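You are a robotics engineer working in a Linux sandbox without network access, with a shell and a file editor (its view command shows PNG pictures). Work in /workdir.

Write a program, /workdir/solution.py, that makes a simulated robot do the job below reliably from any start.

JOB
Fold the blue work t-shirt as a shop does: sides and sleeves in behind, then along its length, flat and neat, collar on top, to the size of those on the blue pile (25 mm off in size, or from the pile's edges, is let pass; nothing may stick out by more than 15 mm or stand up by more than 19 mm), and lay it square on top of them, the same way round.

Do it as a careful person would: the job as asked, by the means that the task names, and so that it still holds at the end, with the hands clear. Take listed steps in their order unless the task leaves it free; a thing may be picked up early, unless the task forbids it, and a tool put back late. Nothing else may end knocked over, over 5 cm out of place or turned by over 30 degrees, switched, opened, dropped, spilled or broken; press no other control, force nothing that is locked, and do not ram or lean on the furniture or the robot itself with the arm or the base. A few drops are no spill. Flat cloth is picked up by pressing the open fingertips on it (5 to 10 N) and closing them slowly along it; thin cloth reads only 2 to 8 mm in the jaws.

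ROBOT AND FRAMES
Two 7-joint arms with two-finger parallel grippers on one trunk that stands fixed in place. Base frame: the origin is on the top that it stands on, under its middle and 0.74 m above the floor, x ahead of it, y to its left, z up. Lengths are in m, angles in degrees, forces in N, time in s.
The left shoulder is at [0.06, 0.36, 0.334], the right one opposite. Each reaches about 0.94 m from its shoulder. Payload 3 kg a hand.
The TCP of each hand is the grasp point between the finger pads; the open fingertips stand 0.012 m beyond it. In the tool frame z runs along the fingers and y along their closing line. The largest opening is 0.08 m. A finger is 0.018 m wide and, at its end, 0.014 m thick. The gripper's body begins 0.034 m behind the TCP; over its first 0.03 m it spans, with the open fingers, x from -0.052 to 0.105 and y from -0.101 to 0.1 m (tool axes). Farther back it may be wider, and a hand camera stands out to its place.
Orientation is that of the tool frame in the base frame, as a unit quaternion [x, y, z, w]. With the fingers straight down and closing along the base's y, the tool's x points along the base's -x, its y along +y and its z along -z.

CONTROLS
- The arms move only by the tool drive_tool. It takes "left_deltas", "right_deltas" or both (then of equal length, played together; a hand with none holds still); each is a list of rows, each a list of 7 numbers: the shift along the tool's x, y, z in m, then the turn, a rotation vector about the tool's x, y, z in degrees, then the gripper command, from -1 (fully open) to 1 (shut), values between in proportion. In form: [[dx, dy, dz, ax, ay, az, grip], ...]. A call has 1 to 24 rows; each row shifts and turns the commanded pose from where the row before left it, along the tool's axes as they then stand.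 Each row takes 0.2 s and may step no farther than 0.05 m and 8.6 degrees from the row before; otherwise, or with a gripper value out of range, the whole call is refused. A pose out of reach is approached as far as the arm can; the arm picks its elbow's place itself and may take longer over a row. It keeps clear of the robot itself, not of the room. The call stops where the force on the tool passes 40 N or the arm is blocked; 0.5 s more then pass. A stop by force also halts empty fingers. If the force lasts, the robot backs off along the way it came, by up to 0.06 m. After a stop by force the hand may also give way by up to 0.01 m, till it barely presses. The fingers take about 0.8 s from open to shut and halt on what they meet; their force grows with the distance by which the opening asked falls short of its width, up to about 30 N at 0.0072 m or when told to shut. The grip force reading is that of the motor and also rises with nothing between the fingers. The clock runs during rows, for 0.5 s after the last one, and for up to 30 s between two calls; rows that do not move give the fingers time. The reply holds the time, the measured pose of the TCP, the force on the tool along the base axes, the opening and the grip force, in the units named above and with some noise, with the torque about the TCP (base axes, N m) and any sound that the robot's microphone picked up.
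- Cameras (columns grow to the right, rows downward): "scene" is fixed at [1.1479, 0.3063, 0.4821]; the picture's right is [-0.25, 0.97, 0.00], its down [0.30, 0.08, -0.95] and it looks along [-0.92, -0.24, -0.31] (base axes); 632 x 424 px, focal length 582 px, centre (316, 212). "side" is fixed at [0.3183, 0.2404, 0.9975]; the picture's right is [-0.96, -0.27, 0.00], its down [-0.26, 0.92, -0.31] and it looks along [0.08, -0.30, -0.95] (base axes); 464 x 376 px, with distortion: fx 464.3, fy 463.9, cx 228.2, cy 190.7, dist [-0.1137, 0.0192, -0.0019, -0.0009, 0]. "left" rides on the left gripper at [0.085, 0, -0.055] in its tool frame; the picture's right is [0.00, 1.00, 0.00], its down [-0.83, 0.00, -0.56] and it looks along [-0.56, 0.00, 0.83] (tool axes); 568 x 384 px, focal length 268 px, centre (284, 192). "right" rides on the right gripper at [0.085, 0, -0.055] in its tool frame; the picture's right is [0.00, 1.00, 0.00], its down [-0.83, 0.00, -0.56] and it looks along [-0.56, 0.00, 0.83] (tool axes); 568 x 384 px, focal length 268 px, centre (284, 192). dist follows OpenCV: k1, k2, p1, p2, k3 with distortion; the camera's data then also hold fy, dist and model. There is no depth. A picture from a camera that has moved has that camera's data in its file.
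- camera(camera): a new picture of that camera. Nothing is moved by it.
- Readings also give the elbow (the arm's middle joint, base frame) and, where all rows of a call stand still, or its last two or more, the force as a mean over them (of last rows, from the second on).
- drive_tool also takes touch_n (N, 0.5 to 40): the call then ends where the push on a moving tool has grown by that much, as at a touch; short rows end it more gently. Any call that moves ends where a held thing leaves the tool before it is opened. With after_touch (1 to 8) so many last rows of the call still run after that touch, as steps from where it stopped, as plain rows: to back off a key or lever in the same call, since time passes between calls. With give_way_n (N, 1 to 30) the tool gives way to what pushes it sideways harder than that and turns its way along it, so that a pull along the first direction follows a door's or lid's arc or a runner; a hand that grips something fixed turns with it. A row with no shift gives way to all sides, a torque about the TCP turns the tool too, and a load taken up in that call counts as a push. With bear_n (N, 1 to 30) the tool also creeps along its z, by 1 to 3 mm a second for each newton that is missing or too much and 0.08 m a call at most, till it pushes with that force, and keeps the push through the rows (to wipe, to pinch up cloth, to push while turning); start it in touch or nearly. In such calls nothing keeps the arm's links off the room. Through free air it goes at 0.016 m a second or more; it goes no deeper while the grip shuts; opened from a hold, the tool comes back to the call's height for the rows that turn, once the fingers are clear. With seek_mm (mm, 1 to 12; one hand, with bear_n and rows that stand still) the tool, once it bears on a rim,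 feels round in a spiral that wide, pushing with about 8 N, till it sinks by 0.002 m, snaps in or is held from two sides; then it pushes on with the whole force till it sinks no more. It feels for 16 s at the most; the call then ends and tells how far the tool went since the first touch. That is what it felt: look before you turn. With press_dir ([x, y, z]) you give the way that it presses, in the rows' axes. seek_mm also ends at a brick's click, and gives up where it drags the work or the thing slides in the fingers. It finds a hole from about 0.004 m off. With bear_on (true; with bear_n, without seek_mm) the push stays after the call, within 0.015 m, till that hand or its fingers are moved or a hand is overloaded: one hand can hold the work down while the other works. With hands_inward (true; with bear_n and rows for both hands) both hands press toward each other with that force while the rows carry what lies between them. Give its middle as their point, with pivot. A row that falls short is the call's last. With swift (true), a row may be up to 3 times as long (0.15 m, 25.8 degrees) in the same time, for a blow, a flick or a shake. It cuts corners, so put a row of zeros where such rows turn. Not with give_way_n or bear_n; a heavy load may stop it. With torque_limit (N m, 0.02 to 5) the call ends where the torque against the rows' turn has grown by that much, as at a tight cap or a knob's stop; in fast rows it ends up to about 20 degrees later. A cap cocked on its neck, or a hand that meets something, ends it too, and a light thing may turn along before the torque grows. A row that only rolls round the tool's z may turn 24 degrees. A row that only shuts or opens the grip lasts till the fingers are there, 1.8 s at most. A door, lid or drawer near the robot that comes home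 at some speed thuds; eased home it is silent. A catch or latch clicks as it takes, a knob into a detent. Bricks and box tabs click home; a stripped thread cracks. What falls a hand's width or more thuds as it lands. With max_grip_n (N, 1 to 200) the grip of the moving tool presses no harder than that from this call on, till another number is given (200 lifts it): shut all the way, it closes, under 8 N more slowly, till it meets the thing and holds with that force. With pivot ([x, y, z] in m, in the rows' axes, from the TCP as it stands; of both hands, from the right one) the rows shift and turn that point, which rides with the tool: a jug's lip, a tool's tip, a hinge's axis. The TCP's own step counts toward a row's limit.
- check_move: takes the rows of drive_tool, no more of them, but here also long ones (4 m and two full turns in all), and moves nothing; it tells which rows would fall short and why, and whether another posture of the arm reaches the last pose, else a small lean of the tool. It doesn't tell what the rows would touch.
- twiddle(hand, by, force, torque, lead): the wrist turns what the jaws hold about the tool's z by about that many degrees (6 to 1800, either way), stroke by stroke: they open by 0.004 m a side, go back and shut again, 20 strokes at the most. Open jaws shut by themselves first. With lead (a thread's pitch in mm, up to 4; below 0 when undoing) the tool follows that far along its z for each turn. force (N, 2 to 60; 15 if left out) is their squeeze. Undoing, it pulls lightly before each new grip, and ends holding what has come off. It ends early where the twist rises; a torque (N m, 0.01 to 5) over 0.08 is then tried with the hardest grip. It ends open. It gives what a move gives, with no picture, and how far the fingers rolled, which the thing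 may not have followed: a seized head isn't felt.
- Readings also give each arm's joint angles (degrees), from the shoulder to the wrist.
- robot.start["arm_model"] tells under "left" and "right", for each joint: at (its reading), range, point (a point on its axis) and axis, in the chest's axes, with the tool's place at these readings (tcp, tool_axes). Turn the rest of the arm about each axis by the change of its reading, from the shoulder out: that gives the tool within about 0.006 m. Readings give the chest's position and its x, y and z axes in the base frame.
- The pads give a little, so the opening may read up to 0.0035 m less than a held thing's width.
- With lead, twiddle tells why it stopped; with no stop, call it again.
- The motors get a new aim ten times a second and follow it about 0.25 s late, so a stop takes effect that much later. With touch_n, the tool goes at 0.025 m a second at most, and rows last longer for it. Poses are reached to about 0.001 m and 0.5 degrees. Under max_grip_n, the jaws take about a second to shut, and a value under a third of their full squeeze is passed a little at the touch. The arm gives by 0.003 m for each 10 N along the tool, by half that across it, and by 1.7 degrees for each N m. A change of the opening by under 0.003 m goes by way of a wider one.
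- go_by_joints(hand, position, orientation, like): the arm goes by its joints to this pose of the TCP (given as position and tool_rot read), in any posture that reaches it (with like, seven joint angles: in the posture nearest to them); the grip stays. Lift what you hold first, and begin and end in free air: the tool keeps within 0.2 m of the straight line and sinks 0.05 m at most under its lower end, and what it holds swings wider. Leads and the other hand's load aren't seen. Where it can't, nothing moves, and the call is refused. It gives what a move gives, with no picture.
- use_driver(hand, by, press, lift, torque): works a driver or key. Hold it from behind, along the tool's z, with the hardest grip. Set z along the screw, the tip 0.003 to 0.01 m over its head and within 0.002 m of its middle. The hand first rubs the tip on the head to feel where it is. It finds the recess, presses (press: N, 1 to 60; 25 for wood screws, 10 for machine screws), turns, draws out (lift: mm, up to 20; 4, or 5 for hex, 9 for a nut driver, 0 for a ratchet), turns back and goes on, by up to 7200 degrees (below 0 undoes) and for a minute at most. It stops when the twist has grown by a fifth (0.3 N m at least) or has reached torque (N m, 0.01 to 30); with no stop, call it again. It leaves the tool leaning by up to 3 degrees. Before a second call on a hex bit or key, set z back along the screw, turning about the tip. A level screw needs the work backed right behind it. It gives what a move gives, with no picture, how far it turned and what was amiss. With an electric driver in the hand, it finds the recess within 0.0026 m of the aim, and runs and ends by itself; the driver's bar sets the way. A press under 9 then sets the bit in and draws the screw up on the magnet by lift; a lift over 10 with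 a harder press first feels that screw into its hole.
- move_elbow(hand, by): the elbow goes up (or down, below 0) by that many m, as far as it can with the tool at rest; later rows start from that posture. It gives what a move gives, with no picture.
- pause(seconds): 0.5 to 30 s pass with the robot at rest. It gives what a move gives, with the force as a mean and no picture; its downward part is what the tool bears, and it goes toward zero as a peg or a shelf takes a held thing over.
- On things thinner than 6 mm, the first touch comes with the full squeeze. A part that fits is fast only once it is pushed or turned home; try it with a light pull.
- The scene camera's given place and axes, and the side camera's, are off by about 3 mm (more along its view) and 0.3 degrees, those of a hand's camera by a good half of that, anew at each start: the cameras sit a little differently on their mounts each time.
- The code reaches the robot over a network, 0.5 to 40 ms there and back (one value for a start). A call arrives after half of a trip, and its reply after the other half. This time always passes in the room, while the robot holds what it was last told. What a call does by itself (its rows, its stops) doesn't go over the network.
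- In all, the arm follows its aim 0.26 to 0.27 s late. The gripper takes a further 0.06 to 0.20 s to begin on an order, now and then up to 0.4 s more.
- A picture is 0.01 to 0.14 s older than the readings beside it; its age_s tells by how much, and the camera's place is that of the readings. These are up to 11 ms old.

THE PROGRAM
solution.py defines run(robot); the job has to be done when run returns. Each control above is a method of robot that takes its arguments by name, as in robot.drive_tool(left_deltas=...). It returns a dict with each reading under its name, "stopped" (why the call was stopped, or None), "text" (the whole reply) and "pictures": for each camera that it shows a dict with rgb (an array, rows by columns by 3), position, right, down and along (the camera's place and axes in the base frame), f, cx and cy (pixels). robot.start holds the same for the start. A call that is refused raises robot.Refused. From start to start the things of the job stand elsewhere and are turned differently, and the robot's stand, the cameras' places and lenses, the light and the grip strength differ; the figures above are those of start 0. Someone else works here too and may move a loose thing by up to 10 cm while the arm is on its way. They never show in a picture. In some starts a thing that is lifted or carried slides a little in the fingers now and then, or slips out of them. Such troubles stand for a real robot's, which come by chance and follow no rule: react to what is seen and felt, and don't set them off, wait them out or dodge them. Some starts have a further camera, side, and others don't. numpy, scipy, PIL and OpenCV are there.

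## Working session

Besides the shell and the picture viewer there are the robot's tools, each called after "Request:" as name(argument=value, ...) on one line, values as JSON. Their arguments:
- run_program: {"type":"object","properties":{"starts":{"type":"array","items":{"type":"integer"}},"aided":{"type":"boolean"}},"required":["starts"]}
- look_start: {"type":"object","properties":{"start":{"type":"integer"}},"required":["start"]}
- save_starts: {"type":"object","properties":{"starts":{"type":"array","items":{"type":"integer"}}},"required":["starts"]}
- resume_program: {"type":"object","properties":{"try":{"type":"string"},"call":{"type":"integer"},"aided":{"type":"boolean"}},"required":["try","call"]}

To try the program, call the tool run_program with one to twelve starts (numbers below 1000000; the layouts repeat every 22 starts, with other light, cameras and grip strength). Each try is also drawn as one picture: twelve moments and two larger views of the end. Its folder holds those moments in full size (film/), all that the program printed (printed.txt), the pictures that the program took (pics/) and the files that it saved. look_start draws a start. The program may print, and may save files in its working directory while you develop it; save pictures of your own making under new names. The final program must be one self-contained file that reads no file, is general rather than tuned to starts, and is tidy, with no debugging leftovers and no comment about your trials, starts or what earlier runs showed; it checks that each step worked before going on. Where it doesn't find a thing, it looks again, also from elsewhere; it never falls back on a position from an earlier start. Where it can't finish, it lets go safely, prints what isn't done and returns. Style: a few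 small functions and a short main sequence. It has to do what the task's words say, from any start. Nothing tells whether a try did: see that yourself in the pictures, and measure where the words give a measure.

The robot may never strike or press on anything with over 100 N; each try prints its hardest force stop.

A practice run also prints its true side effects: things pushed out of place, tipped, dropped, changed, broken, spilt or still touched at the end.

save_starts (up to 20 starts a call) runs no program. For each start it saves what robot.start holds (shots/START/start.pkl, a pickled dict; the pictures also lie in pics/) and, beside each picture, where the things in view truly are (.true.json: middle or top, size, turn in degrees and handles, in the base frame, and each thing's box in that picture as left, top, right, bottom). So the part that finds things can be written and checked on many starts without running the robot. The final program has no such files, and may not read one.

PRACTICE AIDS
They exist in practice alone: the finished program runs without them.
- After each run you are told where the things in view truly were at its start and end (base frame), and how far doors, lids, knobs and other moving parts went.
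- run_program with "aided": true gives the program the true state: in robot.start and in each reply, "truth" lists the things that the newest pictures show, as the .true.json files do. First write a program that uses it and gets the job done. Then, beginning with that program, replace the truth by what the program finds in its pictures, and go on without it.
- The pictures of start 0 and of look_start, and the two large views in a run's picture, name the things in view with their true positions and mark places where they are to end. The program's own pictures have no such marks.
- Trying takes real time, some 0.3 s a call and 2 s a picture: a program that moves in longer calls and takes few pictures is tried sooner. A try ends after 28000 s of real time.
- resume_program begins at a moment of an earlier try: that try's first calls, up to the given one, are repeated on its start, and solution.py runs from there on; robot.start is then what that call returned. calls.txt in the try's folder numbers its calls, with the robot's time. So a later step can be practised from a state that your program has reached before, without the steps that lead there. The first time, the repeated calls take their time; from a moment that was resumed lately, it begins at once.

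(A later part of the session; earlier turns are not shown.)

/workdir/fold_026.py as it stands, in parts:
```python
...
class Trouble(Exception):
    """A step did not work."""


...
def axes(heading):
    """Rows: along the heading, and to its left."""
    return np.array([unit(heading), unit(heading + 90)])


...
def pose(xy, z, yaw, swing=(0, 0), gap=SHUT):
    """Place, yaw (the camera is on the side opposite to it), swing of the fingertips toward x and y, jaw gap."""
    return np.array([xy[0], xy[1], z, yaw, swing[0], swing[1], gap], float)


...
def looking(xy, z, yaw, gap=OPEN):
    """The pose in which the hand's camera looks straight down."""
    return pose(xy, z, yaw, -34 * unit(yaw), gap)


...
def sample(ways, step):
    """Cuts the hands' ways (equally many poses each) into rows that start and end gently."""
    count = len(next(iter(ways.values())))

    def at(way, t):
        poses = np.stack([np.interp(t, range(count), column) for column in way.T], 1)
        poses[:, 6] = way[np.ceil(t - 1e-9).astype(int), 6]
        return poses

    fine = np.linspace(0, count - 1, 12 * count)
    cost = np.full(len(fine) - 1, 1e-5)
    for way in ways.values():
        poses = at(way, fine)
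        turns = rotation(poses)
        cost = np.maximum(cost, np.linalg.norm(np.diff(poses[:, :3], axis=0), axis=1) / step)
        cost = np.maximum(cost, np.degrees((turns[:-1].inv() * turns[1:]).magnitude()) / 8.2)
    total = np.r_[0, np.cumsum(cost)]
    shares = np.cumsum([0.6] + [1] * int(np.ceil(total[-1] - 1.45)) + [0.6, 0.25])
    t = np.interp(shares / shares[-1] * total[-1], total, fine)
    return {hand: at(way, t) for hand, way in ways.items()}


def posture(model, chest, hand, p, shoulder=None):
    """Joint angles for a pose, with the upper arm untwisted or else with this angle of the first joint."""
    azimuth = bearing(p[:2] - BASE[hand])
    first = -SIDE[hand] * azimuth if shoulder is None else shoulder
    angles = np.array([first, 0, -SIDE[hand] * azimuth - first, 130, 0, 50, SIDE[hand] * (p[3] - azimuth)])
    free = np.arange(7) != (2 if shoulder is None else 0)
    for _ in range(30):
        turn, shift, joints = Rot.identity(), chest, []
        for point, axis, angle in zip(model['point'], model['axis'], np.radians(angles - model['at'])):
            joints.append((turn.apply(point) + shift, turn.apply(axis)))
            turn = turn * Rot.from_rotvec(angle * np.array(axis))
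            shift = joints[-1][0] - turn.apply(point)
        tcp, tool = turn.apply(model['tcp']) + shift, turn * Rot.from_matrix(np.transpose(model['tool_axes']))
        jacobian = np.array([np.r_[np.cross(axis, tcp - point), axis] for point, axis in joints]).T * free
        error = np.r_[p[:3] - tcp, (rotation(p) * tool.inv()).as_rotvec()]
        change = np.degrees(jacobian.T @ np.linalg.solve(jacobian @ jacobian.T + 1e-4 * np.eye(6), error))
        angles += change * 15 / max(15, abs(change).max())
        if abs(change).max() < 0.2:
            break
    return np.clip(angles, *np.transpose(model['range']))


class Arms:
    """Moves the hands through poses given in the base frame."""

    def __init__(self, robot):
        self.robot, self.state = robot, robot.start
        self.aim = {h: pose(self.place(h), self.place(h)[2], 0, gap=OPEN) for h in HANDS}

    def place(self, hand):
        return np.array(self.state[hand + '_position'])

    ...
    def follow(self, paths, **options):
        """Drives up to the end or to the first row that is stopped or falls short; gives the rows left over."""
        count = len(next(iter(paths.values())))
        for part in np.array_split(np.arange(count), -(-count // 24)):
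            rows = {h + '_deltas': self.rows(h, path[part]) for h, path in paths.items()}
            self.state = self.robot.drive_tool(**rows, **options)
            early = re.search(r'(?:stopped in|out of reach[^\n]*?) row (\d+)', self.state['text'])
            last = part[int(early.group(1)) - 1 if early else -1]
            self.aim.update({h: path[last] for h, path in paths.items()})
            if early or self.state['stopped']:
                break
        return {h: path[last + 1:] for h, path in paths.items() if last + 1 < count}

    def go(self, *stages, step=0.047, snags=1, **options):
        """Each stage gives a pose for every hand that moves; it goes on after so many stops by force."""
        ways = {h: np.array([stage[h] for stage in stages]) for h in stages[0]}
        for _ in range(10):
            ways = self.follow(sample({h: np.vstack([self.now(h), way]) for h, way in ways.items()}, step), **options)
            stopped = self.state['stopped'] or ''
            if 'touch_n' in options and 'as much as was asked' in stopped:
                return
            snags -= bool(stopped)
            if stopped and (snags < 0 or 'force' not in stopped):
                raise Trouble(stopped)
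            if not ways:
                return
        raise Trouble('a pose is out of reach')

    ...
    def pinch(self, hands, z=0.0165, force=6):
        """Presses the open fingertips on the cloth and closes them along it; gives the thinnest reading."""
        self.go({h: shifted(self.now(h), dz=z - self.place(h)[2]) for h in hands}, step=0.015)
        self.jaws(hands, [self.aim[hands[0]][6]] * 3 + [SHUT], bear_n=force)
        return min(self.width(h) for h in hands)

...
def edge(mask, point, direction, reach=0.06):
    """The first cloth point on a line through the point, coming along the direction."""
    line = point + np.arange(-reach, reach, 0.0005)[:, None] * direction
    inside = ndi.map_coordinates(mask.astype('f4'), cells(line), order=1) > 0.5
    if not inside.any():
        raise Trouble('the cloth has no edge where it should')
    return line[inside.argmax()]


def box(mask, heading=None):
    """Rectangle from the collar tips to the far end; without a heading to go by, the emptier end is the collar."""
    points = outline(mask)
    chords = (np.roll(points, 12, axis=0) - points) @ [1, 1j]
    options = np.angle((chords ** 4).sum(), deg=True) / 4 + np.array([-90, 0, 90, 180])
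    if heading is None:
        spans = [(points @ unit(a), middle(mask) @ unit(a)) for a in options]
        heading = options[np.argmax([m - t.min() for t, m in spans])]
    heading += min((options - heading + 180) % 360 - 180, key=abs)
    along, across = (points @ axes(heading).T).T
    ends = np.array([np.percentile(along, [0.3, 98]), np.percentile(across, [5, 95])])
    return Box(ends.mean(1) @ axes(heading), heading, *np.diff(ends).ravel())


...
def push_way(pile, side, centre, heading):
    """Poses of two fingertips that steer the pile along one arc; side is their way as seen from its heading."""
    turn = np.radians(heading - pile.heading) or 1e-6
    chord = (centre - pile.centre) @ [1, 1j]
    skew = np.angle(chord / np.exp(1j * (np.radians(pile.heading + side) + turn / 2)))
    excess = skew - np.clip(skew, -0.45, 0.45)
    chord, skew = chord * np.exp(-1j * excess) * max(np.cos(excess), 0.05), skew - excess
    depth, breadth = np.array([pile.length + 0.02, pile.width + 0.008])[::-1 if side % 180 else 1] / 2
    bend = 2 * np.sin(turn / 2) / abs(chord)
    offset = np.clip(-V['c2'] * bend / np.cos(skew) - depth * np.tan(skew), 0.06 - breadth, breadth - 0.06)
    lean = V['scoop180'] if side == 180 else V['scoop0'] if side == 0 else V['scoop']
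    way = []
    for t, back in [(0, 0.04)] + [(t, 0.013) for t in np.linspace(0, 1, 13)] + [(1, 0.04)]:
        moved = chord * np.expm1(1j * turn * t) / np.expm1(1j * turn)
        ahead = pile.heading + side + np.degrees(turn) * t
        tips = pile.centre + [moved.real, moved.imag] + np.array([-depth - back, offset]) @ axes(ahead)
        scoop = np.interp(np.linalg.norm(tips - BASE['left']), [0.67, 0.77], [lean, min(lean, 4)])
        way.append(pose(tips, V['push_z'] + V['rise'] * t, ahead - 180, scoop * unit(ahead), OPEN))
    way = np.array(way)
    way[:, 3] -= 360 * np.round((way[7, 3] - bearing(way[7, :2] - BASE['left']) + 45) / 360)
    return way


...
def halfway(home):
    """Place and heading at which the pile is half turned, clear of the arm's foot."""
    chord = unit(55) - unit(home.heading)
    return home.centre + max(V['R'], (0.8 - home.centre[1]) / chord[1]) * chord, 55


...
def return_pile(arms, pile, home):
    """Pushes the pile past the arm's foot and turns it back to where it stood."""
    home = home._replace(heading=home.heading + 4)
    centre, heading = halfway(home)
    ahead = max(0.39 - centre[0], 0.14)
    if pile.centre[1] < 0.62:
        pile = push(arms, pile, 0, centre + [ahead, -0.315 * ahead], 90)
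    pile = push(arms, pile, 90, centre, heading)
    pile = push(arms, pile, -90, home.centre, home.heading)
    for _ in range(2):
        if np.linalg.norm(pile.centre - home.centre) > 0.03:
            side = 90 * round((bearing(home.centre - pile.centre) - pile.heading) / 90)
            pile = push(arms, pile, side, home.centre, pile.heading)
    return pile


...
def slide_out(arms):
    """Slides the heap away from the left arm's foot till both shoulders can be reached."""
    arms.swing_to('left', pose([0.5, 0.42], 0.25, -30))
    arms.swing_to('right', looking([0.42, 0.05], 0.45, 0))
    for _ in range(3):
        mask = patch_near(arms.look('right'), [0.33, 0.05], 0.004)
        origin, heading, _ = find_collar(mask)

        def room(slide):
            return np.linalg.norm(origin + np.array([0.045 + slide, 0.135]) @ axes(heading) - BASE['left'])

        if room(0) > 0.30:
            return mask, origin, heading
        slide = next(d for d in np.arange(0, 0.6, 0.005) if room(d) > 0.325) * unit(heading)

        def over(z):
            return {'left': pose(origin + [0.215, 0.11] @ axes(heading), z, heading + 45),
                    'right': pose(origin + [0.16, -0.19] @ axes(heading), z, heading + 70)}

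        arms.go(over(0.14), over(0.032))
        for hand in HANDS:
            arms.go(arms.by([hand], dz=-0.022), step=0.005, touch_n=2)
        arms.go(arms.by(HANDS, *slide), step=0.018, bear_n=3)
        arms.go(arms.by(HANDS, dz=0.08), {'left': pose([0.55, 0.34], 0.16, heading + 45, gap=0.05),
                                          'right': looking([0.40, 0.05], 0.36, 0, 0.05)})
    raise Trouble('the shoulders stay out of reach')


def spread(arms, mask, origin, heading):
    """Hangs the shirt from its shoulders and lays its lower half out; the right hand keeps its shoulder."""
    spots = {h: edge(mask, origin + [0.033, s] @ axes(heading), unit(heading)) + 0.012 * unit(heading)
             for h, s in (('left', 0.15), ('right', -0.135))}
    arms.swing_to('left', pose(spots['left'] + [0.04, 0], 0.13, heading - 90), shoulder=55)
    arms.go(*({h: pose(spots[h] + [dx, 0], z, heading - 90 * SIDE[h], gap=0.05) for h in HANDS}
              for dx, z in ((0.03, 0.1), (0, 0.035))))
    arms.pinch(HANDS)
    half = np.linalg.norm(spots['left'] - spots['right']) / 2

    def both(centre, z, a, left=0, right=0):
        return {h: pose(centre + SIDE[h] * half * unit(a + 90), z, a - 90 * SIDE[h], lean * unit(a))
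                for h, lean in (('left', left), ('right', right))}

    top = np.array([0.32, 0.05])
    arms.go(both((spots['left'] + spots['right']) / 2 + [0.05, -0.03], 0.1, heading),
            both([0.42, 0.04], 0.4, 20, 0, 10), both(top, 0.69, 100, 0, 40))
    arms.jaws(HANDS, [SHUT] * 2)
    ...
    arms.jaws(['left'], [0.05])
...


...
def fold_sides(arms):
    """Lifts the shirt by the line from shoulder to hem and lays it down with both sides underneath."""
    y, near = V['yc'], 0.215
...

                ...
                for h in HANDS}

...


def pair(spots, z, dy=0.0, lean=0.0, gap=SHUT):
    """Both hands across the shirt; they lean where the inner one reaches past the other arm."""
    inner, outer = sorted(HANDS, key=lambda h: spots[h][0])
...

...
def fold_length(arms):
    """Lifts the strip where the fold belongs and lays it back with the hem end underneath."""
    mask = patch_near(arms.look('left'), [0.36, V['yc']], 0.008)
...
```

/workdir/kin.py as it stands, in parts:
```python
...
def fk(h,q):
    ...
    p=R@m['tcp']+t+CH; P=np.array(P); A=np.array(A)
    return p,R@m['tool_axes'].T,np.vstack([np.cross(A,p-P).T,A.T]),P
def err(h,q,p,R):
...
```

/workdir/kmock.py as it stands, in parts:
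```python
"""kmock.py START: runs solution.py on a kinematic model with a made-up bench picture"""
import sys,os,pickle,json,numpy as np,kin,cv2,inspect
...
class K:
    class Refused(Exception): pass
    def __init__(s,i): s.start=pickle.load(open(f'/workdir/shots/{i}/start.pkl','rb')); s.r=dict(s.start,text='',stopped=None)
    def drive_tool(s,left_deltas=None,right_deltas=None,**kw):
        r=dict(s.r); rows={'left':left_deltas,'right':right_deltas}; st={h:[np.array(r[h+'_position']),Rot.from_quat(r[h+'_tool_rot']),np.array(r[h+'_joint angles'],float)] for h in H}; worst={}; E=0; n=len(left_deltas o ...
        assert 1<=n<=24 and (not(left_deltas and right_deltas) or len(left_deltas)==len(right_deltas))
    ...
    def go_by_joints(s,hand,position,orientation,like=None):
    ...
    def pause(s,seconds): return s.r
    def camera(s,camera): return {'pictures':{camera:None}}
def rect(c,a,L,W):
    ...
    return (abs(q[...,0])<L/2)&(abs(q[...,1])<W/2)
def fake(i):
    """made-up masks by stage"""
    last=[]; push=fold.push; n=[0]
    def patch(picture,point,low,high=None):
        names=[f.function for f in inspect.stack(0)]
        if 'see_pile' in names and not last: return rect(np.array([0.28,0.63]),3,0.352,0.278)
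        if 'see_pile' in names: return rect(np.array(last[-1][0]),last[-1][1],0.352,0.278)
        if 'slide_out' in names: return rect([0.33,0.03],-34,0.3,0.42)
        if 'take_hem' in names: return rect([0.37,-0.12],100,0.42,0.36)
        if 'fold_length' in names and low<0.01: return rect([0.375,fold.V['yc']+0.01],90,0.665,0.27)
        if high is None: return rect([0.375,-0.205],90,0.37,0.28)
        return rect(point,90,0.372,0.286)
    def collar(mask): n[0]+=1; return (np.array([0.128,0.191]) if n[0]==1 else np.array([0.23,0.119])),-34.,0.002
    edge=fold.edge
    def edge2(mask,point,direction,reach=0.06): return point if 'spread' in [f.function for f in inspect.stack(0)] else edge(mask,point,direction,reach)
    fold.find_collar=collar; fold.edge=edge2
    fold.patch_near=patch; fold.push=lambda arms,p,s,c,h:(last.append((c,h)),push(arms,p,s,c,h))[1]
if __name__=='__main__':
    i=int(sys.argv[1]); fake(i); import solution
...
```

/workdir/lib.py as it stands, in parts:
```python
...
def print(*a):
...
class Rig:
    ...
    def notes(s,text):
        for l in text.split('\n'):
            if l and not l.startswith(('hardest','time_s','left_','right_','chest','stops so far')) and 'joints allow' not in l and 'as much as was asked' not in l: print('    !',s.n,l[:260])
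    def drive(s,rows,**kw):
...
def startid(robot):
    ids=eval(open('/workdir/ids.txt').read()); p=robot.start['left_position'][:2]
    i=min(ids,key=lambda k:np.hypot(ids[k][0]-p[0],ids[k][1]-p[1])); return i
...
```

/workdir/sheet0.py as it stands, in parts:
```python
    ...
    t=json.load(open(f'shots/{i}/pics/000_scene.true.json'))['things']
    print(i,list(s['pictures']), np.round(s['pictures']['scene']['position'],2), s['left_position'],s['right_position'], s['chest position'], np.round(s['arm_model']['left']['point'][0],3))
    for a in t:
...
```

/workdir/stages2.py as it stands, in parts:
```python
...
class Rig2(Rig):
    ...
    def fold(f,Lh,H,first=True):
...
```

View /workdir/pics/s.png

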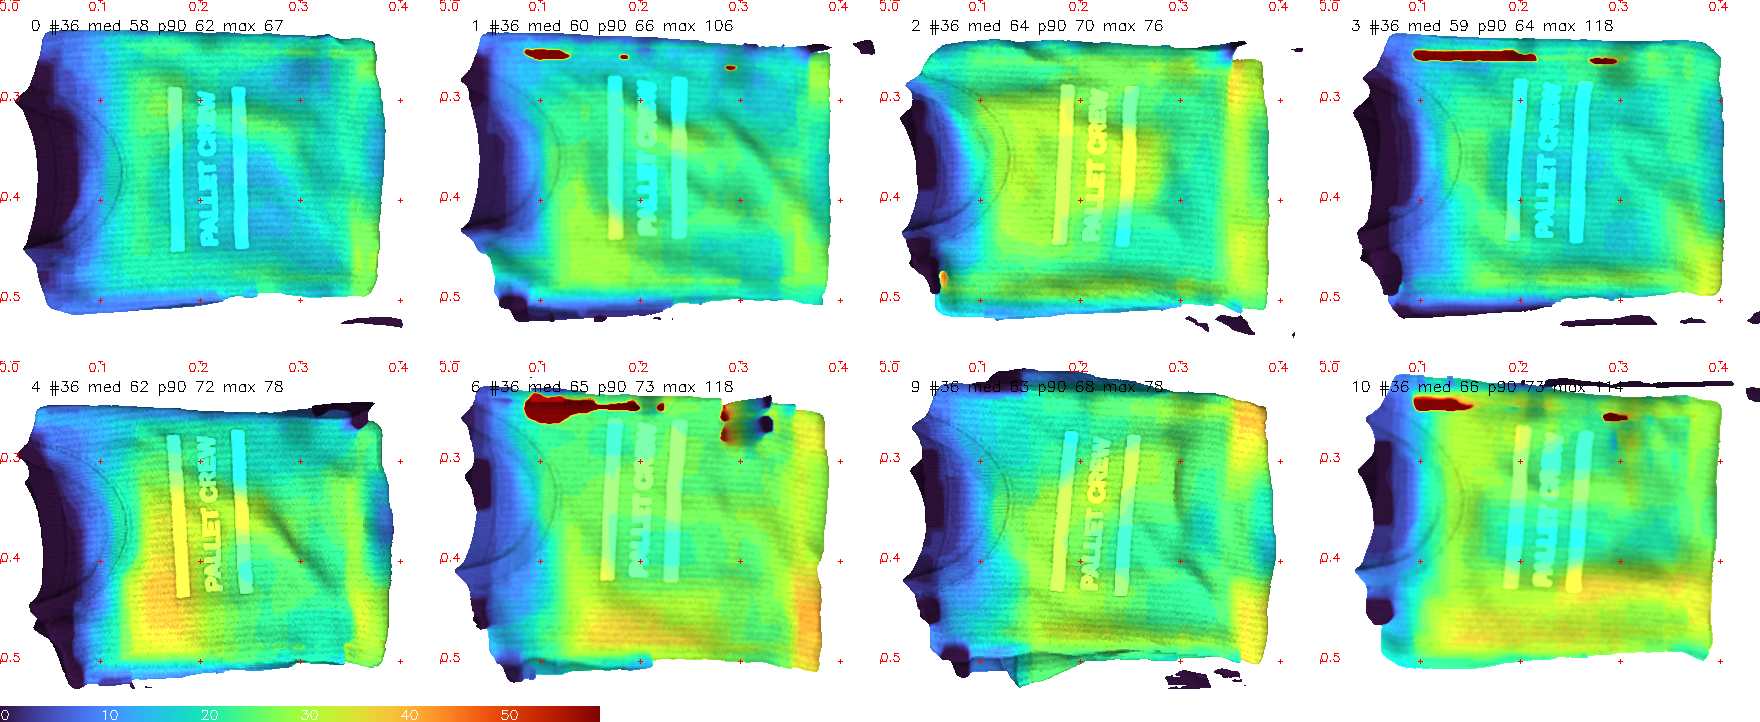

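Request:
run_program(starts=[0,1,2,3,4,6,7,8,9,10,11,16], aided=true)

```text
start 0: the program ran to its end; ended at 280 s after 128 calls; force stops 0; side effects: none; picture: runs/028_start0/film.png
truly, at the start (base frame, m): blue work t-shirt middle [0.313, 0.057, 0.016], its own corners (two of the hem, then the upper outer ends) [[0.307, -0.207, 0.002], [0.347, 0.244, 0.002], [0.387, 0.236, 0.029], [0.187, -0.102, 0.001]], the middle of its top edge [0.14, 0.18, 0.002], 45% lying open; folded work t-shirt middle [0.305, 0.6, 0.029], turned 96.0 degrees; folded work t-shirt middle [0.291, 0.588, 0.009], turned 94.0 degrees
truly, at the end (base frame, m): blue work t-shirt middle [0.313, 0.057, 0.016], its own corners (two of the hem, then the upper outer ends) [[0.307, -0.207, 0.002], [0.347, 0.244, 0.002], [0.387, 0.236, 0.029], [0.187, -0.102, 0.001]], the middle of its top edge [0.14, 0.18, 0.002], 45% lying open; folded work t-shirt middle [0.306, 0.597, 0.029], turned 102.0 degrees

start 1: the program ran to its end; ended at 226 s after 106 calls; force stops 0; side effects: crew pile was pushed out of place; picture: runs/028_start1/film.png
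truly, at the start (base frame, m): blue work t-shirt middle [0.343, 0.13, 0.016], its own corners (two of the hem, then the upper outer ends) [[0.287, -0.128, 0.002], [0.412, 0.307, 0.002], [0.45, 0.292, 0.029], [0.19, -0.001, 0.001]], the middle of its top edge [0.197, 0.284, 0.002], 45% lying open; folded work t-shirt middle [0.267, 0.69, 0.029], turned 104.0 degrees; folded work t-shirt middle [0.255, 0.679, 0.009], turned 101.0 degrees
truly, at the end (base frame, m): blue work t-shirt middle [0.353, 0.237, 0.013], its own corners (two of the hem, then the upper outer ends) [[0.296, -0.064, 0.002], [0.405, 0.361, 0.002], [0.428, 0.395, 0.007], [0.216, 0.142, 0.001]], the middle of its top edge [0.22, 0.429, 0.002], 41% lying open

start 2: the program ran to its end; ended at 51 s after 22 calls; force stops 1, the hardest at 40 N; side effects: crew pile was pushed out of place; picture: runs/028_start2/film.png
truly, at the start (base frame, m): blue work t-shirt middle [0.349, 0.15, 0.016], its own corners (two of the hem, then the upper outer ends) [[0.364, -0.114, 0.002], [0.367, 0.339, 0.002], [0.408, 0.335, 0.029], [0.237, -0.018, 0.001]], the middle of its top edge [0.166, 0.258, 0.002], 45% lying open; folded work t-shirt middle [0.201, 0.612, 0.029], turned 91.0 degrees; folded work t-shirt middle [0.184, 0.607, 0.009], turned 88.0 degrees
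truly, at the end (base frame, m): blue work t-shirt middle [0.349, 0.162, 0.015], its own corners (two of the hem, then the upper outer ends) [[0.364, -0.113, 0.002], [0.367, 0.339, 0.002], [0.404, 0.35, 0.02], [0.236, -0.003, 0.001]], the middle of its top edge [0.169, 0.28, 0.002], 45% lying open

start 3: the program ran to its end; ended at 115 s after 52 calls; force stops 1, the hardest at 40 N; side effects: crew pile was pushed out of place; picture: runs/028_start3/film.png
truly, at the start (base frame, m): blue work t-shirt middle [0.351, 0.114, 0.016], its own corners (two of the hem, then the upper outer ends) [[0.356, -0.15, 0.002], [0.377, 0.302, 0.002], [0.417, 0.297, 0.029], [0.232, -0.05, 0.001]], the middle of its top edge [0.173, 0.229, 0.002], 45% lying open; folded work t-shirt middle [0.234, 0.637, 0.029], turned 100.0 degrees; folded work t-shirt middle [0.22, 0.622, 0.009], turned 98.0 degrees
truly, at the end (base frame, m): blue work t-shirt middle [0.322, 0.458, 0.012], its own corners (two of the hem, then the upper outer ends) [[0.355, 0.132, 0.002], [0.339, 0.568, 0.002], [0.314, 0.63, 0.001], [0.214, 0.328, 0.001]], the middle of its top edge [0.163, 0.608, 0.002], 46% lying open

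start 4: the program ran to its end; ended at 104 s after 44 calls; force stops 0; side effects: none; picture: runs/028_start4/film.png
truly, at the start (base frame, m): blue work t-shirt middle [0.348, 0.133, 0.016], its own corners (two of the hem, then the upper outer ends) [[0.319, -0.129, 0.002], [0.399, 0.317, 0.002], [0.438, 0.306, 0.029], [0.209, -0.014, 0.001]], the middle of its top edge [0.187, 0.271, 0.002], 45% lying open; folded work t-shirt middle [0.314, 0.7, 0.029], turned 82.0 degrees; folded work t-shirt middle [0.298, 0.701, 0.009], turned 79.0 degrees
truly, at the end (base frame, m): blue work t-shirt middle [0.333, 0.329, 0.013], its own corners (two of the hem, then the upper outer ends) [[0.308, 0.002, 0.002], [0.383, 0.434, 0.002], [0.387, 0.5, 0.001], [0.207, 0.231, 0.001]], the middle of its top edge [0.184, 0.516, 0.002], 44% lying open

start 6: the program ran to its end; ended at 286 s after 128 calls; force stops 0; side effects: none; picture: runs/028_start6/film.png
truly, at the start (base frame, m): blue work t-shirt middle [0.4, 0.058, 0.016], its own corners (two of the hem, then the upper outer ends) [[0.431, -0.204, 0.002], [0.407, 0.248, 0.002], [0.447, 0.246, 0.029], [0.298, -0.117, 0.001]], the middle of its top edge [0.211, 0.155, 0.002], 45% lying open; folded work t-shirt middle [0.306, 0.607, 0.029], turned 96.0 degrees; folded work t-shirt middle [0.292, 0.595, 0.009], turned 93.0 degrees
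truly, at the end (base frame, m): blue work t-shirt middle [0.4, 0.058, 0.016], its own corners (two of the hem, then the upper outer ends) [[0.431, -0.204, 0.002], [0.407, 0.248, 0.002], [0.447, 0.246, 0.029], [0.298, -0.117, 0.001]], the middle of its top edge [0.211, 0.155, 0.002], 45% lying open; folded work t-shirt middle [0.304, 0.607, 0.029], turned 102.0 degrees

start 7: the program ran to its end; ended at 285 s after 131 calls; force stops 4, the hardest at 40 N; side effects: none; picture: runs/028_start7/film.png
truly, at the start (base frame, m): blue work t-shirt middle [0.356, 0.062, 0.016], its own corners (two of the hem, then the upper outer ends) [[0.352, -0.202, 0.002], [0.388, 0.249, 0.002], [0.428, 0.242, 0.029], [0.231, -0.097, 0.001]], the middle of its top edge [0.182, 0.184, 0.002], 45% lying open; folded work t-shirt middle [0.258, 0.623, 0.029], turned 105.0 degrees; folded work t-shirt middle [0.246, 0.613, 0.009], turned 102.0 degrees
truly, at the end (base frame, m): blue work t-shirt middle [0.356, 0.062, 0.016], its own corners (two of the hem, then the upper outer ends) [[0.352, -0.202, 0.002], [0.388, 0.249, 0.002], [0.428, 0.242, 0.029], [0.231, -0.097, 0.001]], the middle of its top edge [0.182, 0.184, 0.002], 45% lying open; folded work t-shirt middle [0.262, 0.62, 0.029], turned 112.0 degrees

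start 8: the program ran to its end; ended at 293 s after 128 calls; force stops 0; side effects: none; picture: runs/028_start8/film.png
truly, at the start (base frame, m): blue work t-shirt middle [0.357, 0.101, 0.016], its own corners (two of the hem, then the upper outer ends) [[0.377, -0.162, 0.002], [0.372, 0.29, 0.002], [0.412, 0.287, 0.029], [0.248, -0.069, 0.001]], the middle of its top edge [0.172, 0.206, 0.002], 45% lying open; folded work t-shirt middle [0.289, 0.683, 0.029], turned 87.0 degrees; folded work t-shirt middle [0.273, 0.684, 0.009], turned 84.0 degrees
truly, at the end (base frame, m): blue work t-shirt middle [0.357, 0.101, 0.016], its own corners (two of the hem, then the upper outer ends) [[0.377, -0.162, 0.002], [0.372, 0.29, 0.002], [0.412, 0.287, 0.029], [0.248, -0.069, 0.001]], the middle of its top edge [0.172, 0.206, 0.002], 45% lying open; folded work t-shirt middle [0.289, 0.678, 0.029], turned 92.0 degrees

start 9: the program ran to its end; ended at 287 s after 130 calls; force stops 3, the hardest at 40 N; side effects: none; picture: runs/028_start9/film.png
truly, at the start (base frame, m): blue work t-shirt middle [0.353, 0.101, 0.016], its own corners (two of the hem, then the upper outer ends) [[0.381, -0.161, 0.002], [0.362, 0.291, 0.002], [0.403, 0.289, 0.029], [0.248, -0.072, 0.001]], the middle of its top edge [0.165, 0.201, 0.002], 45% lying open; folded work t-shirt middle [0.235, 0.641, 0.029], turned 94.0 degrees; folded work t-shirt middle [0.22, 0.632, 0.009], turned 92.0 degrees
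truly, at the end (base frame, m): blue work t-shirt middle [0.353, 0.101, 0.016], its own corners (two of the hem, then the upper outer ends) [[0.381, -0.161, 0.002], [0.362, 0.291, 0.002], [0.403, 0.289, 0.029], [0.248, -0.072, 0.001]], the middle of its top edge [0.165, 0.201, 0.002], 45% lying open; folded work t-shirt middle [0.238, 0.64, 0.029], turned 100.0 degrees

start 10: the program ran to its end; ended at 288 s after 131 calls; force stops 4, the hardest at 40 N; side effects: none; picture: runs/028_start10/film.png
truly, at the start (base frame, m): blue work t-shirt middle [0.36, 0.021, 0.016], its own corners (two of the hem, then the upper outer ends) [[0.341, -0.243, 0.002], [0.402, 0.206, 0.002], [0.442, 0.196, 0.029], [0.227, -0.132, 0.001]], the middle of its top edge [0.192, 0.151, 0.002], 45% lying open; folded work t-shirt middle [0.257, 0.619, 0.029], turned 89.0 degrees; folded work t-shirt middle [0.24, 0.617, 0.009], turned 87.0 degrees
truly, at the end (base frame, m): blue work t-shirt middle [0.36, 0.021, 0.016], its own corners (two of the hem, then the upper outer ends) [[0.341, -0.243, 0.002], [0.402, 0.206, 0.002], [0.442, 0.196, 0.029], [0.227, -0.132, 0.001]], the middle of its top edge [0.192, 0.151, 0.002], 45% lying open; folded work t-shirt middle [0.25, 0.622, 0.029], turned 94.0 degrees

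start 11: the program ran to its end; ended at 242 s after 106 calls; force stops 0; side effects: crew pile was pushed out of place; picture: runs/028_start11/film.png
truly, at the start (base frame, m): blue work t-shirt middle [0.338, 0.137, 0.016], its own corners (two of the hem, then the upper outer ends) [[0.342, -0.127, 0.002], [0.364, 0.325, 0.002], [0.405, 0.319, 0.029], [0.219, -0.027, 0.001]], the middle of its top edge [0.16, 0.253, 0.002], 45% lying open; folded work t-shirt middle [0.202, 0.625, 0.029], turned 92.0 degrees; folded work t-shirt middle [0.185, 0.619, 0.009], turned 89.0 degrees
truly, at the end (base frame, m): blue work t-shirt middle [0.339, 0.145, 0.015], its own corners (two of the hem, then the upper outer ends) [[0.342, -0.127, 0.002], [0.364, 0.325, 0.002], [0.404, 0.329, 0.022], [0.219, -0.022, 0.001]], the middle of its top edge [0.161, 0.264, 0.002], 46% lying open

start 16: the program ran to its end; ended at 214 s after 99 calls; force stops 12, the hardest at 40 N; side effects: crew pile was pushed out of place; picture: runs/028_start16/film.png
truly, at the start (base frame, m): blue work t-shirt middle [0.346, 0.065, 0.016], its own corners (two of the hem, then the upper outer ends) [[0.407, -0.192, 0.002], [0.331, 0.254, 0.002], [0.372, 0.257, 0.029], [0.265, -0.12, 0.001]], the middle of its top edge [0.147, 0.14, 0.002], 45% lying open; folded work t-shirt middle [0.317, 0.622, 0.029], turned 81.0 degrees; folded work t-shirt middle [0.301, 0.622, 0.009], turned 78.0 degrees
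truly, at the end (base frame, m): blue work t-shirt middle [0.346, 0.065, 0.016], its own corners (two of the hem, then the upper outer ends) [[0.407, -0.192, 0.002], [0.331, 0.254, 0.002], [0.372, 0.257, 0.029], [0.265, -0.12, 0.001]], the middle of its top edge [0.147, 0.14, 0.002], 45% lying open; folded work t-shirt middle [0.257, 0.777, 0.009], turned 130.0 degrees; folded work t-shirt middle [0.254, 0.779, 0.029], turned 131.0 degrees
```

```bash
cd /workdir; python - <<'EOF'
import glob,re,numpy as np
for s in (2,3,4,9,0,1,6,11,7,8,10,16):
    f=f'runs/028_start{s}/log.txt'; L=open(f).read().split('\n'); Z=[]; st=[]; side=None
    for i,l in enumerate(L):
        if 'GOAL' in l: side=l.split()[1]
        m=re.match(r'\[.*\] push:\d+ (J?) l\[([^]]*)\]',l)
        if not m: continue
        p=[float(a) for a in m[2].split(',')]
        if 'stopped' in L[i+1]: st.append((side,round(p[0],2),round(p[1],2)))
        elif p[2]<0.03: Z.append(p[2]*1e3)
    print(s,L[0].split('}')[0],'pushes',sum('GOAL' in l for l in L),'z',np.round([np.mean(Z),np.std(Z),min(Z),max(Z)],1),st,[l[:90] for l in L if 'EXC' in l])
EOF
grep -h "pic.*left  " runs/028_start{0,6,7,8,9,10}/log.txt | cut -c1-200
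```

```text
2 {'aim': False, 'push_z': 0.0155 pushes 3 z [15.6  0.7 14.8 16.8] [('90', 0.34, 0.58)] ["EXC Trouble('the pile is not seen by itself') ['guarded:49', 'job:12', 'push:336', 'see_pi"]
3 {'aim': False, 'push_z': 0.0155 pushes 7 z [15.7  0.7 14.2 16.8] [('90', 0.36, 0.68)] ["EXC Trouble('the pile is not seen by itself') ['guarded:49', 'job:11', 'turn_pile:347', 'p"]
4 {'aim': True, 'push_z': 0.0155 pushes 6 z [15.9  0.8 14.4 17.4] [] ["EXC Trouble('the pile is not seen by itself') ['guarded:49', 'job:13', 'return_pile:360', "]
9 {'aim': True, 'push_z': 0.0155 pushes 18 z [15.4  0.7 14.2 17.1] [('90', 0.28, 0.65), ('90', 0.37, 0.61), ('90', 0.36, 0.52)] []
0 {'push_z': 0.018 pushes 18 z [18.   0.6 16.6 19.9] [] []
1 {'push_z': 0.018 pushes 15 z [17.9  0.7 15.8 19.2] [] ["EXC Trouble('the pile is not seen by itself') ['guarded:49', 'job:12', 'push:336', 'see_pi"]
6 {'push_z': 0.018, 'scoop': 10, 'scoop0': 10 pushes 18 z [18.2  0.8 16.5 19.5] [] []
11 {'push_z': 0.018, 'scoop': 10, 'scoop0': 10 pushes 15 z [18.1  0.7 16.5 19.9] [] ["EXC Trouble('the pile is not seen by itself') ['guarded:49', 'job:12', 'push:336', 'see_pi"]
7 {'push_z': 0.0195 pushes 18 z [19.7  0.7 18.2 21.3] [('90', 0.38, 0.51), ('90', 0.36, 0.6), ('90', 0.35, 0.61), ('90', 0.3, 0.73)] []
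8 {'push_z': 0.0195 pushes 18 z [19.5  0.4 18.6 20.3] [] []
10 {'push_z': 0.0195, 'scoop': 10, 'scoop0': 10 pushes 18 z [19.6  0.5 18.2 20.7] [('-90', 0.16, 0.69), ('90', 0.28, 0.57), ('90', 0.4, 0.58), ('90', 0.29, 0.65)] []
16 {'push_z': 0.021 pushes 13 z [21.3  1.4 18.4 25.8] [('90', 0.45, 0.56), ('90', 0.46, 0.66), ('90', 0.44, 0.78), ('90', 0.3, 0.66), ('-90', 0.22, 0.67), ('90', 0.42, 0.5), ('90', 0.45, 0.58), ('90', 0.46, 0.63), ('90', 0.45, 0.65), ('90', 0.45, 0.7), ('90', 0.45, 0.73), ('90', 0.44, 0.75)] ["EXC Trouble('stopped in row 4 (left hand): the force on the tool passed its limit at 40 N "]
  pic 7 left  (0.058, [[0.481, 0.238, 0.016], [0.287, 0.332, 0.004], [0.063, -0.04, 0.002], [0.367, -0.182, 0.018]]) ([0.305, 0.597, 0.029], 103.0)
  pic 14 left  (0.058, [[0.481, 0.238, 0.016], [0.287, 0.332, 0.004], [0.063, -0.04, 0.002], [0.367, -0.182, 0.018]]) ([0.306, 0.597, 0.029], 103.0)
  pic 21 left  (0.058, [[0.481, 0.238, 0.016], [0.287, 0.332, 0.004], [0.063, -0.04, 0.002], [0.367, -0.182, 0.018]]) ([0.306, 0.597, 0.029], 102.0)
  pic 7 left  (0.058, [[0.54, 0.262, 0.016], [0.325, 0.319, 0.003], [0.166, -0.073, 0.002], [0.488, -0.17, 0.019]]) ([0.303, 0.606, 0.029], 102.0)
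  pic 14 left  (0.058, [[0.54, 0.262, 0.016], [0.325, 0.319, 0.003], [0.166, -0.073, 0.002], [0.488, -0.17, 0.019]]) ([0.304, 0.607, 0.029], 102.0)
  pic 21 left  (0.058, [[0.54, 0.262, 0.016], [0.325, 0.319, 0.003], [0.166, -0.073, 0.002], [0.488, -0.17, 0.019]]) ([0.304, 0.607, 0.029], 102.0)
  pic 7 left  (0.058, [[0.522, 0.245, 0.016], [0.327, 0.337, 0.004], [0.107, -0.037, 0.002], [0.413, -0.176, 0.019]]) ([0.26, 0.621, 0.029], 112.0)
  pic 14 left  (0.058, [[0.522, 0.245, 0.016], [0.327, 0.337, 0.004], [0.107, -0.037, 0.002], [0.413, -0.176, 0.019]]) ([0.262, 0.621, 0.029], 111.0)
  pic 21 left  (0.058, [[0.522, 0.245, 0.016], [0.327, 0.337, 0.004], [0.107, -0.037, 0.002], [0.413, -0.176, 0.019]]) ([0.262, 0.62, 0.029], 112.0)
  pic 7 left  (0.058, [[0.506, 0.299, 0.016], [0.301, 0.373, 0.006], [0.118, -0.02, 0.002], [0.435, -0.131, 0.019]]) ([0.279, 0.678, 0.029], 92.0)
  pic 14 left  (0.058, [[0.506, 0.299, 0.016], [0.301, 0.373, 0.005], [0.118, -0.02, 0.002], [0.435, -0.131, 0.019]]) ([0.286, 0.678, 0.029], 92.0)
  pic 21 left  (0.058, [[0.506, 0.299, 0.016], [0.301, 0.373, 0.005], [0.118, -0.02, 0.002], [0.435, -0.131, 0.019]]) ([0.289, 0.678, 0.029], 92.0)
  pic 7 left  (0.058, [[0.49, 0.311, 0.014], [0.281, 0.363, 0.004], [0.118, -0.027, 0.002], [0.438, -0.128, 0.019]]) ([0.235, 0.638, 0.029], 100.0)
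  pic 14 left  (0.058, [[0.49, 0.311, 0.014], [0.281, 0.363, 0.004], [0.118, -0.027, 0.002], [0.438, -0.128, 0.019]]) ([0.231, 0.641, 0.029], 100.0)
  pic 21 left  (0.058, [[0.49, 0.311, 0.014], [0.281, 0.363, 0.004], [0.118, -0.027, 0.002], [0.438, -0.128, 0.019]]) ([0.238, 0.64, 0.029], 100.0)
  pic 7 left  (0.058, [[0.536, 0.194, 0.016], [0.346, 0.297, 0.004], [0.106, -0.064, 0.002], [0.403, -0.22, 0.019]]) ([0.247, 0.624, 0.029], 93.0)
  pic 14 left  (0.058, [[0.536, 0.194, 0.016], [0.346, 0.297, 0.004], [0.106, -0.064, 0.002], [0.403, -0.22, 0.019]]) ([0.257, 0.623, 0.029], 95.0)
  pic 21 left  (0.058, [[0.536, 0.194, 0.016], [0.346, 0.297, 0.004], [0.106, -0.064, 0.002], [0.403, -0.22, 0.019]]) ([0.25, 0.622, 0.029], 94.0)
```

```bash
cd /workdir; cp fold.py fold_028.py; cat > fold.py <<'EOF'
"""Folds the blue t-shirt as a shop does and lays it on the blue pile.

The shirt is hung from its shoulders, then from the line between one shoulder and the hem, and laid down with both
sides underneath. The strip is lifted where the cross fold belongs and laid back over its own hem end. The pile
stands beyond the right arm's reach, so it is slid up to the shirt, and back to its place with the shirt on top.
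"""
import re
from collections import namedtuple

import cv2
import numpy as np
from scipy import ndimage as ndi
from scipy.spatial.transform import Rotation as Rot

HANDS = ('left', 'right')
SIDE = {'left': 1, 'right': -1}
BASE = {'left': np.array([0.06, 0.36]), 'right': np.array([0.06, -0.36])}
DOWN = Rot.from_quat([0, 1, 0, 0])
OPEN, SHUT = 0.08, 0.0
CELL, CORNER, GRID = 0.002, np.array([-0.25, -0.7]), (500, 950)  # the map of the bench
PILE_TOP = 0.039
PUSH_HEIGHT = 0.0176  # the fingertips clear the bench and meet the lowest shirt of the pile
WORK = np.array([0.36, -0.16])  # where both hands reach the whole strip
TOLERANCE = 0.025

COLLAR_W, HEM_W, RELAX, TENSION, LIFT, EXTRA, DRAG_Z, DRAG_BACK, HEM_OFF, SHOULDER = -0.002, -0.025, 0.0, 2.5, 0.23, 0.012, 0.16, 0.022, 0.1, 0.135

Box = namedtuple('Box', 'centre heading length width mask')


class Trouble(Exception):
    """A step did not work."""


def require(condition, otherwise):
    if not condition:
        raise Trouble(otherwise)


# ---------------------------------------------------------------- poses and motion

def unit(heading):
    return np.array([np.cos(np.radians(heading)), np.sin(np.radians(heading))])


def axes(heading):
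    """Rows: along the heading, and to its left."""
    return np.array([unit(heading), unit(heading + 90)])


def bearing(v):
    return np.degrees(np.arctan2(v[1], v[0]))


def pose(xy, z, yaw, swing=(0, 0), gap=SHUT):
    """Place, yaw (the camera is on the side opposite to it), swing of the fingertips toward x and y, jaw gap."""
    return np.array([xy[0], xy[1], z, yaw, swing[0], swing[1], gap], float)


def shifted(p, dx=0.0, dy=0.0, dz=0.0, gap=None):
    return np.r_[p[:3] + [dx, dy, dz], p[3:6], p[6] if gap is None else gap]


def looking(xy, z, yaw=0, gap=OPEN):
    """The pose in which the hand's camera looks straight down."""
    return pose(xy, z, yaw, -34 * unit(yaw), gap)


def rotation(p):
    swing = np.stack([p[..., 5], -p[..., 4], 0 * p[..., 3]], -1)
    yaw = p[..., 3:4] * [0, 0, 1]
    return Rot.from_rotvec(swing, degrees=True) * Rot.from_rotvec(yaw, degrees=True) * DOWN


def grip(gap):
    return float(np.clip(1 - 2 * gap / OPEN, -1, 1))


def sample(ways, step):
    """Cuts the hands' ways (equally many poses each) into rows that start and end gently."""
    count = len(next(iter(ways.values())))

    def at(way, t):
        poses = np.stack([np.interp(t, range(count), column) for column in way.T], 1)
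        poses[:, 6] = way[np.ceil(t - 1e-9).astype(int), 6]
        return poses

    fine = np.linspace(0, count - 1, 12 * count)
    cost = np.full(len(fine) - 1, 1e-5)
    for way in ways.values():
        poses = at(way, fine)
        turns = rotation(poses)
        cost = np.maximum(cost, np.linalg.norm(np.diff(poses[:, :3], axis=0), axis=1) / step)
        cost = np.maximum(cost, np.degrees((turns[:-1].inv() * turns[1:]).magnitude()) / 8.2)
    total = np.r_[0, np.cumsum(cost)]
    shares = np.cumsum([0.6] + [1] * int(np.ceil(total[-1] - 1.45)) + [0.6, 0.25])
    t = np.interp(shares / shares[-1] * total[-1], total, fine)
    return {hand: at(way, t) for hand, way in ways.items()}


def posture(model, chest, hand, p, shoulder=None):
    """Joint angles for a pose, with the upper arm untwisted or else with this angle of the first joint."""
    azimuth = bearing(p[:2] - BASE[hand])
    first = -SIDE[hand] * azimuth if shoulder is None else shoulder
    angles = np.array([first, 0, -SIDE[hand] * azimuth - first, 130, 0, 50, SIDE[hand] * (p[3] - azimuth)])
    free = np.arange(7) != (2 if shoulder is None else 0)
    for _ in range(30):
        turn, shift, joints = Rot.identity(), chest, []
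        for point, axis, angle in zip(model['point'], model['axis'], np.radians(angles - model['at'])):
            joints.append((turn.apply(point) + shift, turn.apply(axis)))
            turn = turn * Rot.from_rotvec(angle * np.array(axis))
            shift = joints[-1][0] - turn.apply(point)
        tcp, tool = turn.apply(model['tcp']) + shift, turn * Rot.from_matrix(np.transpose(model['tool_axes']))
        jacobian = np.array([np.r_[np.cross(axis, tcp - point), axis] for point, axis in joints]).T * free
        error = np.r_[p[:3] - tcp, (rotation(p) * tool.inv()).as_rotvec()]
        change = np.degrees(jacobian.T @ np.linalg.solve(jacobian @ jacobian.T + 1e-4 * np.eye(6), error))
        angles += change * 15 / max(15, abs(change).max())
        if abs(change).max() < 0.2:
            break
    return np.clip(angles, *np.transpose(model['range']))


class Arms:
    """Moves the hands through poses given in the base frame."""

    def __init__(self, robot):
        self.robot, self.state = robot, robot.start
        self.aim = {h: pose(self.place(h), self.place(h)[2], 0, gap=OPEN) for h in HANDS}

    def place(self, hand):
        return np.array(self.state[hand + '_position'])

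    def now(self, hand):
        return np.r_[self.place(hand), self.aim[hand][3:]]

    def by(self, hands, dx=0.0, dy=0.0, dz=0.0, gap=None):
        return {h: shifted(self.now(h), dx, dy, dz, gap) for h in hands}

    def rows(self, hand, poses):
        """Rows start from the commanded pose, which is the last aim unless the hand was held off it."""
        place, turn, aim = self.place(hand), Rot.from_quat(self.state[hand + '_tool_rot']), self.aim[hand]
        if np.linalg.norm(place - aim[:3]) < 0.003 and (turn.inv() * rotation(aim)).magnitude() < 0.02:
            place, turn = aim[:3], rotation(aim)
        turns = Rot.from_quat(np.vstack([turn.as_quat(), rotation(poses).as_quat()]))
        shifts = turns[:-1].inv().apply(np.diff(np.vstack([place, poses[:, :3]]), axis=0))
        angles = (turns[:-1].inv() * turns[1:]).as_rotvec(degrees=True)
        for part, most in ((shifts, 0.0499), (angles, 8.59)):
            part *= most / np.maximum(most, np.linalg.norm(part, axis=1, keepdims=True))
        return np.c_[shifts, angles, [grip(g) for g in poses[:, 6]]].tolist()

    def follow(self, paths, **options):
        """Drives up to the end or to the first row that is stopped or falls short; gives the poses left over."""
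        count = len(next(iter(paths.values())))
        for part in np.array_split(np.arange(count), -(-count // 24)):
            rows = {h + '_deltas': self.rows(h, path[part]) for h, path in paths.items()}
            self.state = self.robot.drive_tool(**rows, **options)
            early = re.search(r'(?:stopped in|out of reach[^\n]*?) row (\d+)', self.state['text'])
            last = part[int(early.group(1)) - 1 if early else -1]
            self.aim.update({h: path[last] for h, path in paths.items()})
            if early or self.state['stopped']:
                break
        return {h: path[last + 1:] for h, path in paths.items() if last + 1 < count}

    def go(self, *stages, step=0.047, snags=0, **options):
        """Each stage gives a pose for every hand that moves; it goes on after so many stops by force."""
        ways = {h: np.array([stage[h] for stage in stages]) for h in stages[0]}
        for _ in range(10):
            paths = sample({h: np.vstack([self.now(h), way]) for h, way in ways.items()}, step)
            ways = self.follow(paths, **options)
            stopped = self.state['stopped'] or ''
            if 'as much as was asked' in stopped:
                return
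            snags -= bool(stopped)
            require(not stopped or ('force' in stopped and snags >= 0), stopped)
            if not ways:
                return
        raise Trouble('a pose is out of reach')

    def one(self, hand, *poses, **options):
        self.go(*({hand: p} for p in poses), **options)

    def swing_to(self, hand, p, shoulder=None):
        """Goes by the joints into a posture in which the elbow stays clear of the wall, or else straight."""
        like = posture(self.robot.start['arm_model'][hand], np.array(self.state['chest position']), hand, p, shoulder)
        try:
            self.state = self.robot.go_by_joints(hand=hand, position=p[:3].tolist(),
                                                 orientation=rotation(p).as_quat().tolist(), like=like.tolist())
            self.aim[hand] = shifted(p, gap=self.aim[hand][6])
        except self.robot.Refused:
            self.one(hand, p)

    def jaws(self, hands, gaps, **options):
        rows = [[0, 0, 0, 0, 0, 0, grip(g)] for g in gaps]
        self.state = self.robot.drive_tool(**{h + '_deltas': rows for h in hands}, **options)
        self.aim.update({h: shifted(self.aim[h], gap=gaps[-1]) for h in hands})

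    def pinch(self, hands, z):
        """Presses the open fingertips on the cloth and closes them along it; gives the thinnest reading."""
        self.go({h: shifted(self.now(h), dz=z - self.place(h)[2]) for h in hands}, step=0.015)
        self.jaws(hands, [self.aim[hands[0]][6]] * 3 + [SHUT], bear_n=6)
        return min(self.state[h + '_width'] for h in hands)

    def look(self, hand):
        return self.robot.camera(camera=hand)['pictures'][hand]

    def park(self, hand):
        self.swing_to(hand, pose([0.52, 0.44 * SIDE[hand]], 0.25, -30 * SIDE[hand], gap=OPEN))

    def withdraw(self):
        """Sets down whatever is held, opens the hands and takes them aside."""
        shut = [h for h in HANDS if self.aim[h][6] == SHUT]
        if shut:
            self.go({h: shifted(self.now(h), dz=min(0, 0.08 - self.place(h)[2])) for h in shut})
            self.jaws(shut, [0.05])
        self.go({h: shifted(self.now(h), dz=max(0, 0.16 - self.place(h)[2])) for h in HANDS})
        for hand in sorted(HANDS, key=lambda h: -self.place(h)[0]):
            self.park(hand)


# ---------------------------------------------------------------- seeing

def cells(points):
    return np.moveaxis((np.asarray(points) - CORNER) / CELL, -1, 0)


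def onto_bench(picture, image, z):
    """Map of the bench from an image of the picture's size, taken to lie in the plane at height z."""
    frame = np.array([picture[k] for k in ('right', 'down', 'along')])
    to_camera = np.c_[CELL * frame[:, 1], CELL * frame[:, 0], frame @ (np.r_[CORNER, z] - picture['position'])]
    lens = np.array([[picture['f'], 0, picture['cx'] - 0.5], [0, picture['f'], picture['cy'] - 0.5], [0, 0, 1]])
    return cv2.warpPerspective(image, lens @ to_camera, GRID[::-1], flags=cv2.INTER_LINEAR | cv2.WARP_INVERSE_MAP)


def blue_at(picture, z):
    rgb = cv2.GaussianBlur(picture['rgb'].astype('f4'), (0, 0), 0.7)
    return onto_bench(picture, (rgb[..., 2] - rgb[..., 0]) / (rgb[..., 2] + rgb[..., 0] + 12), z) > 0.13


def middle(mask):
    return np.argwhere(mask).mean(0) * CELL + CORNER


def patches(picture, around, *heights):
    """Shirt-sized blue patches, the nearest first; they fill all these heights, which cuts off side faces."""
    masks = [ndi.binary_fill_holes(ndi.binary_closing(blue_at(picture, z))) for z in heights]
    labels, _ = ndi.label(ndi.binary_opening(np.all(masks, axis=0), iterations=2))
    found = [labels == k for k, size in enumerate(np.bincount(labels.ravel())) if k and size * CELL ** 2 > 0.03]
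    return sorted(found, key=lambda mask: np.linalg.norm(middle(mask) - around))


def search(arms, hand, views, around, heights, accept, otherwise):
    """Looks from one view after the other for a patch that accept makes something of."""
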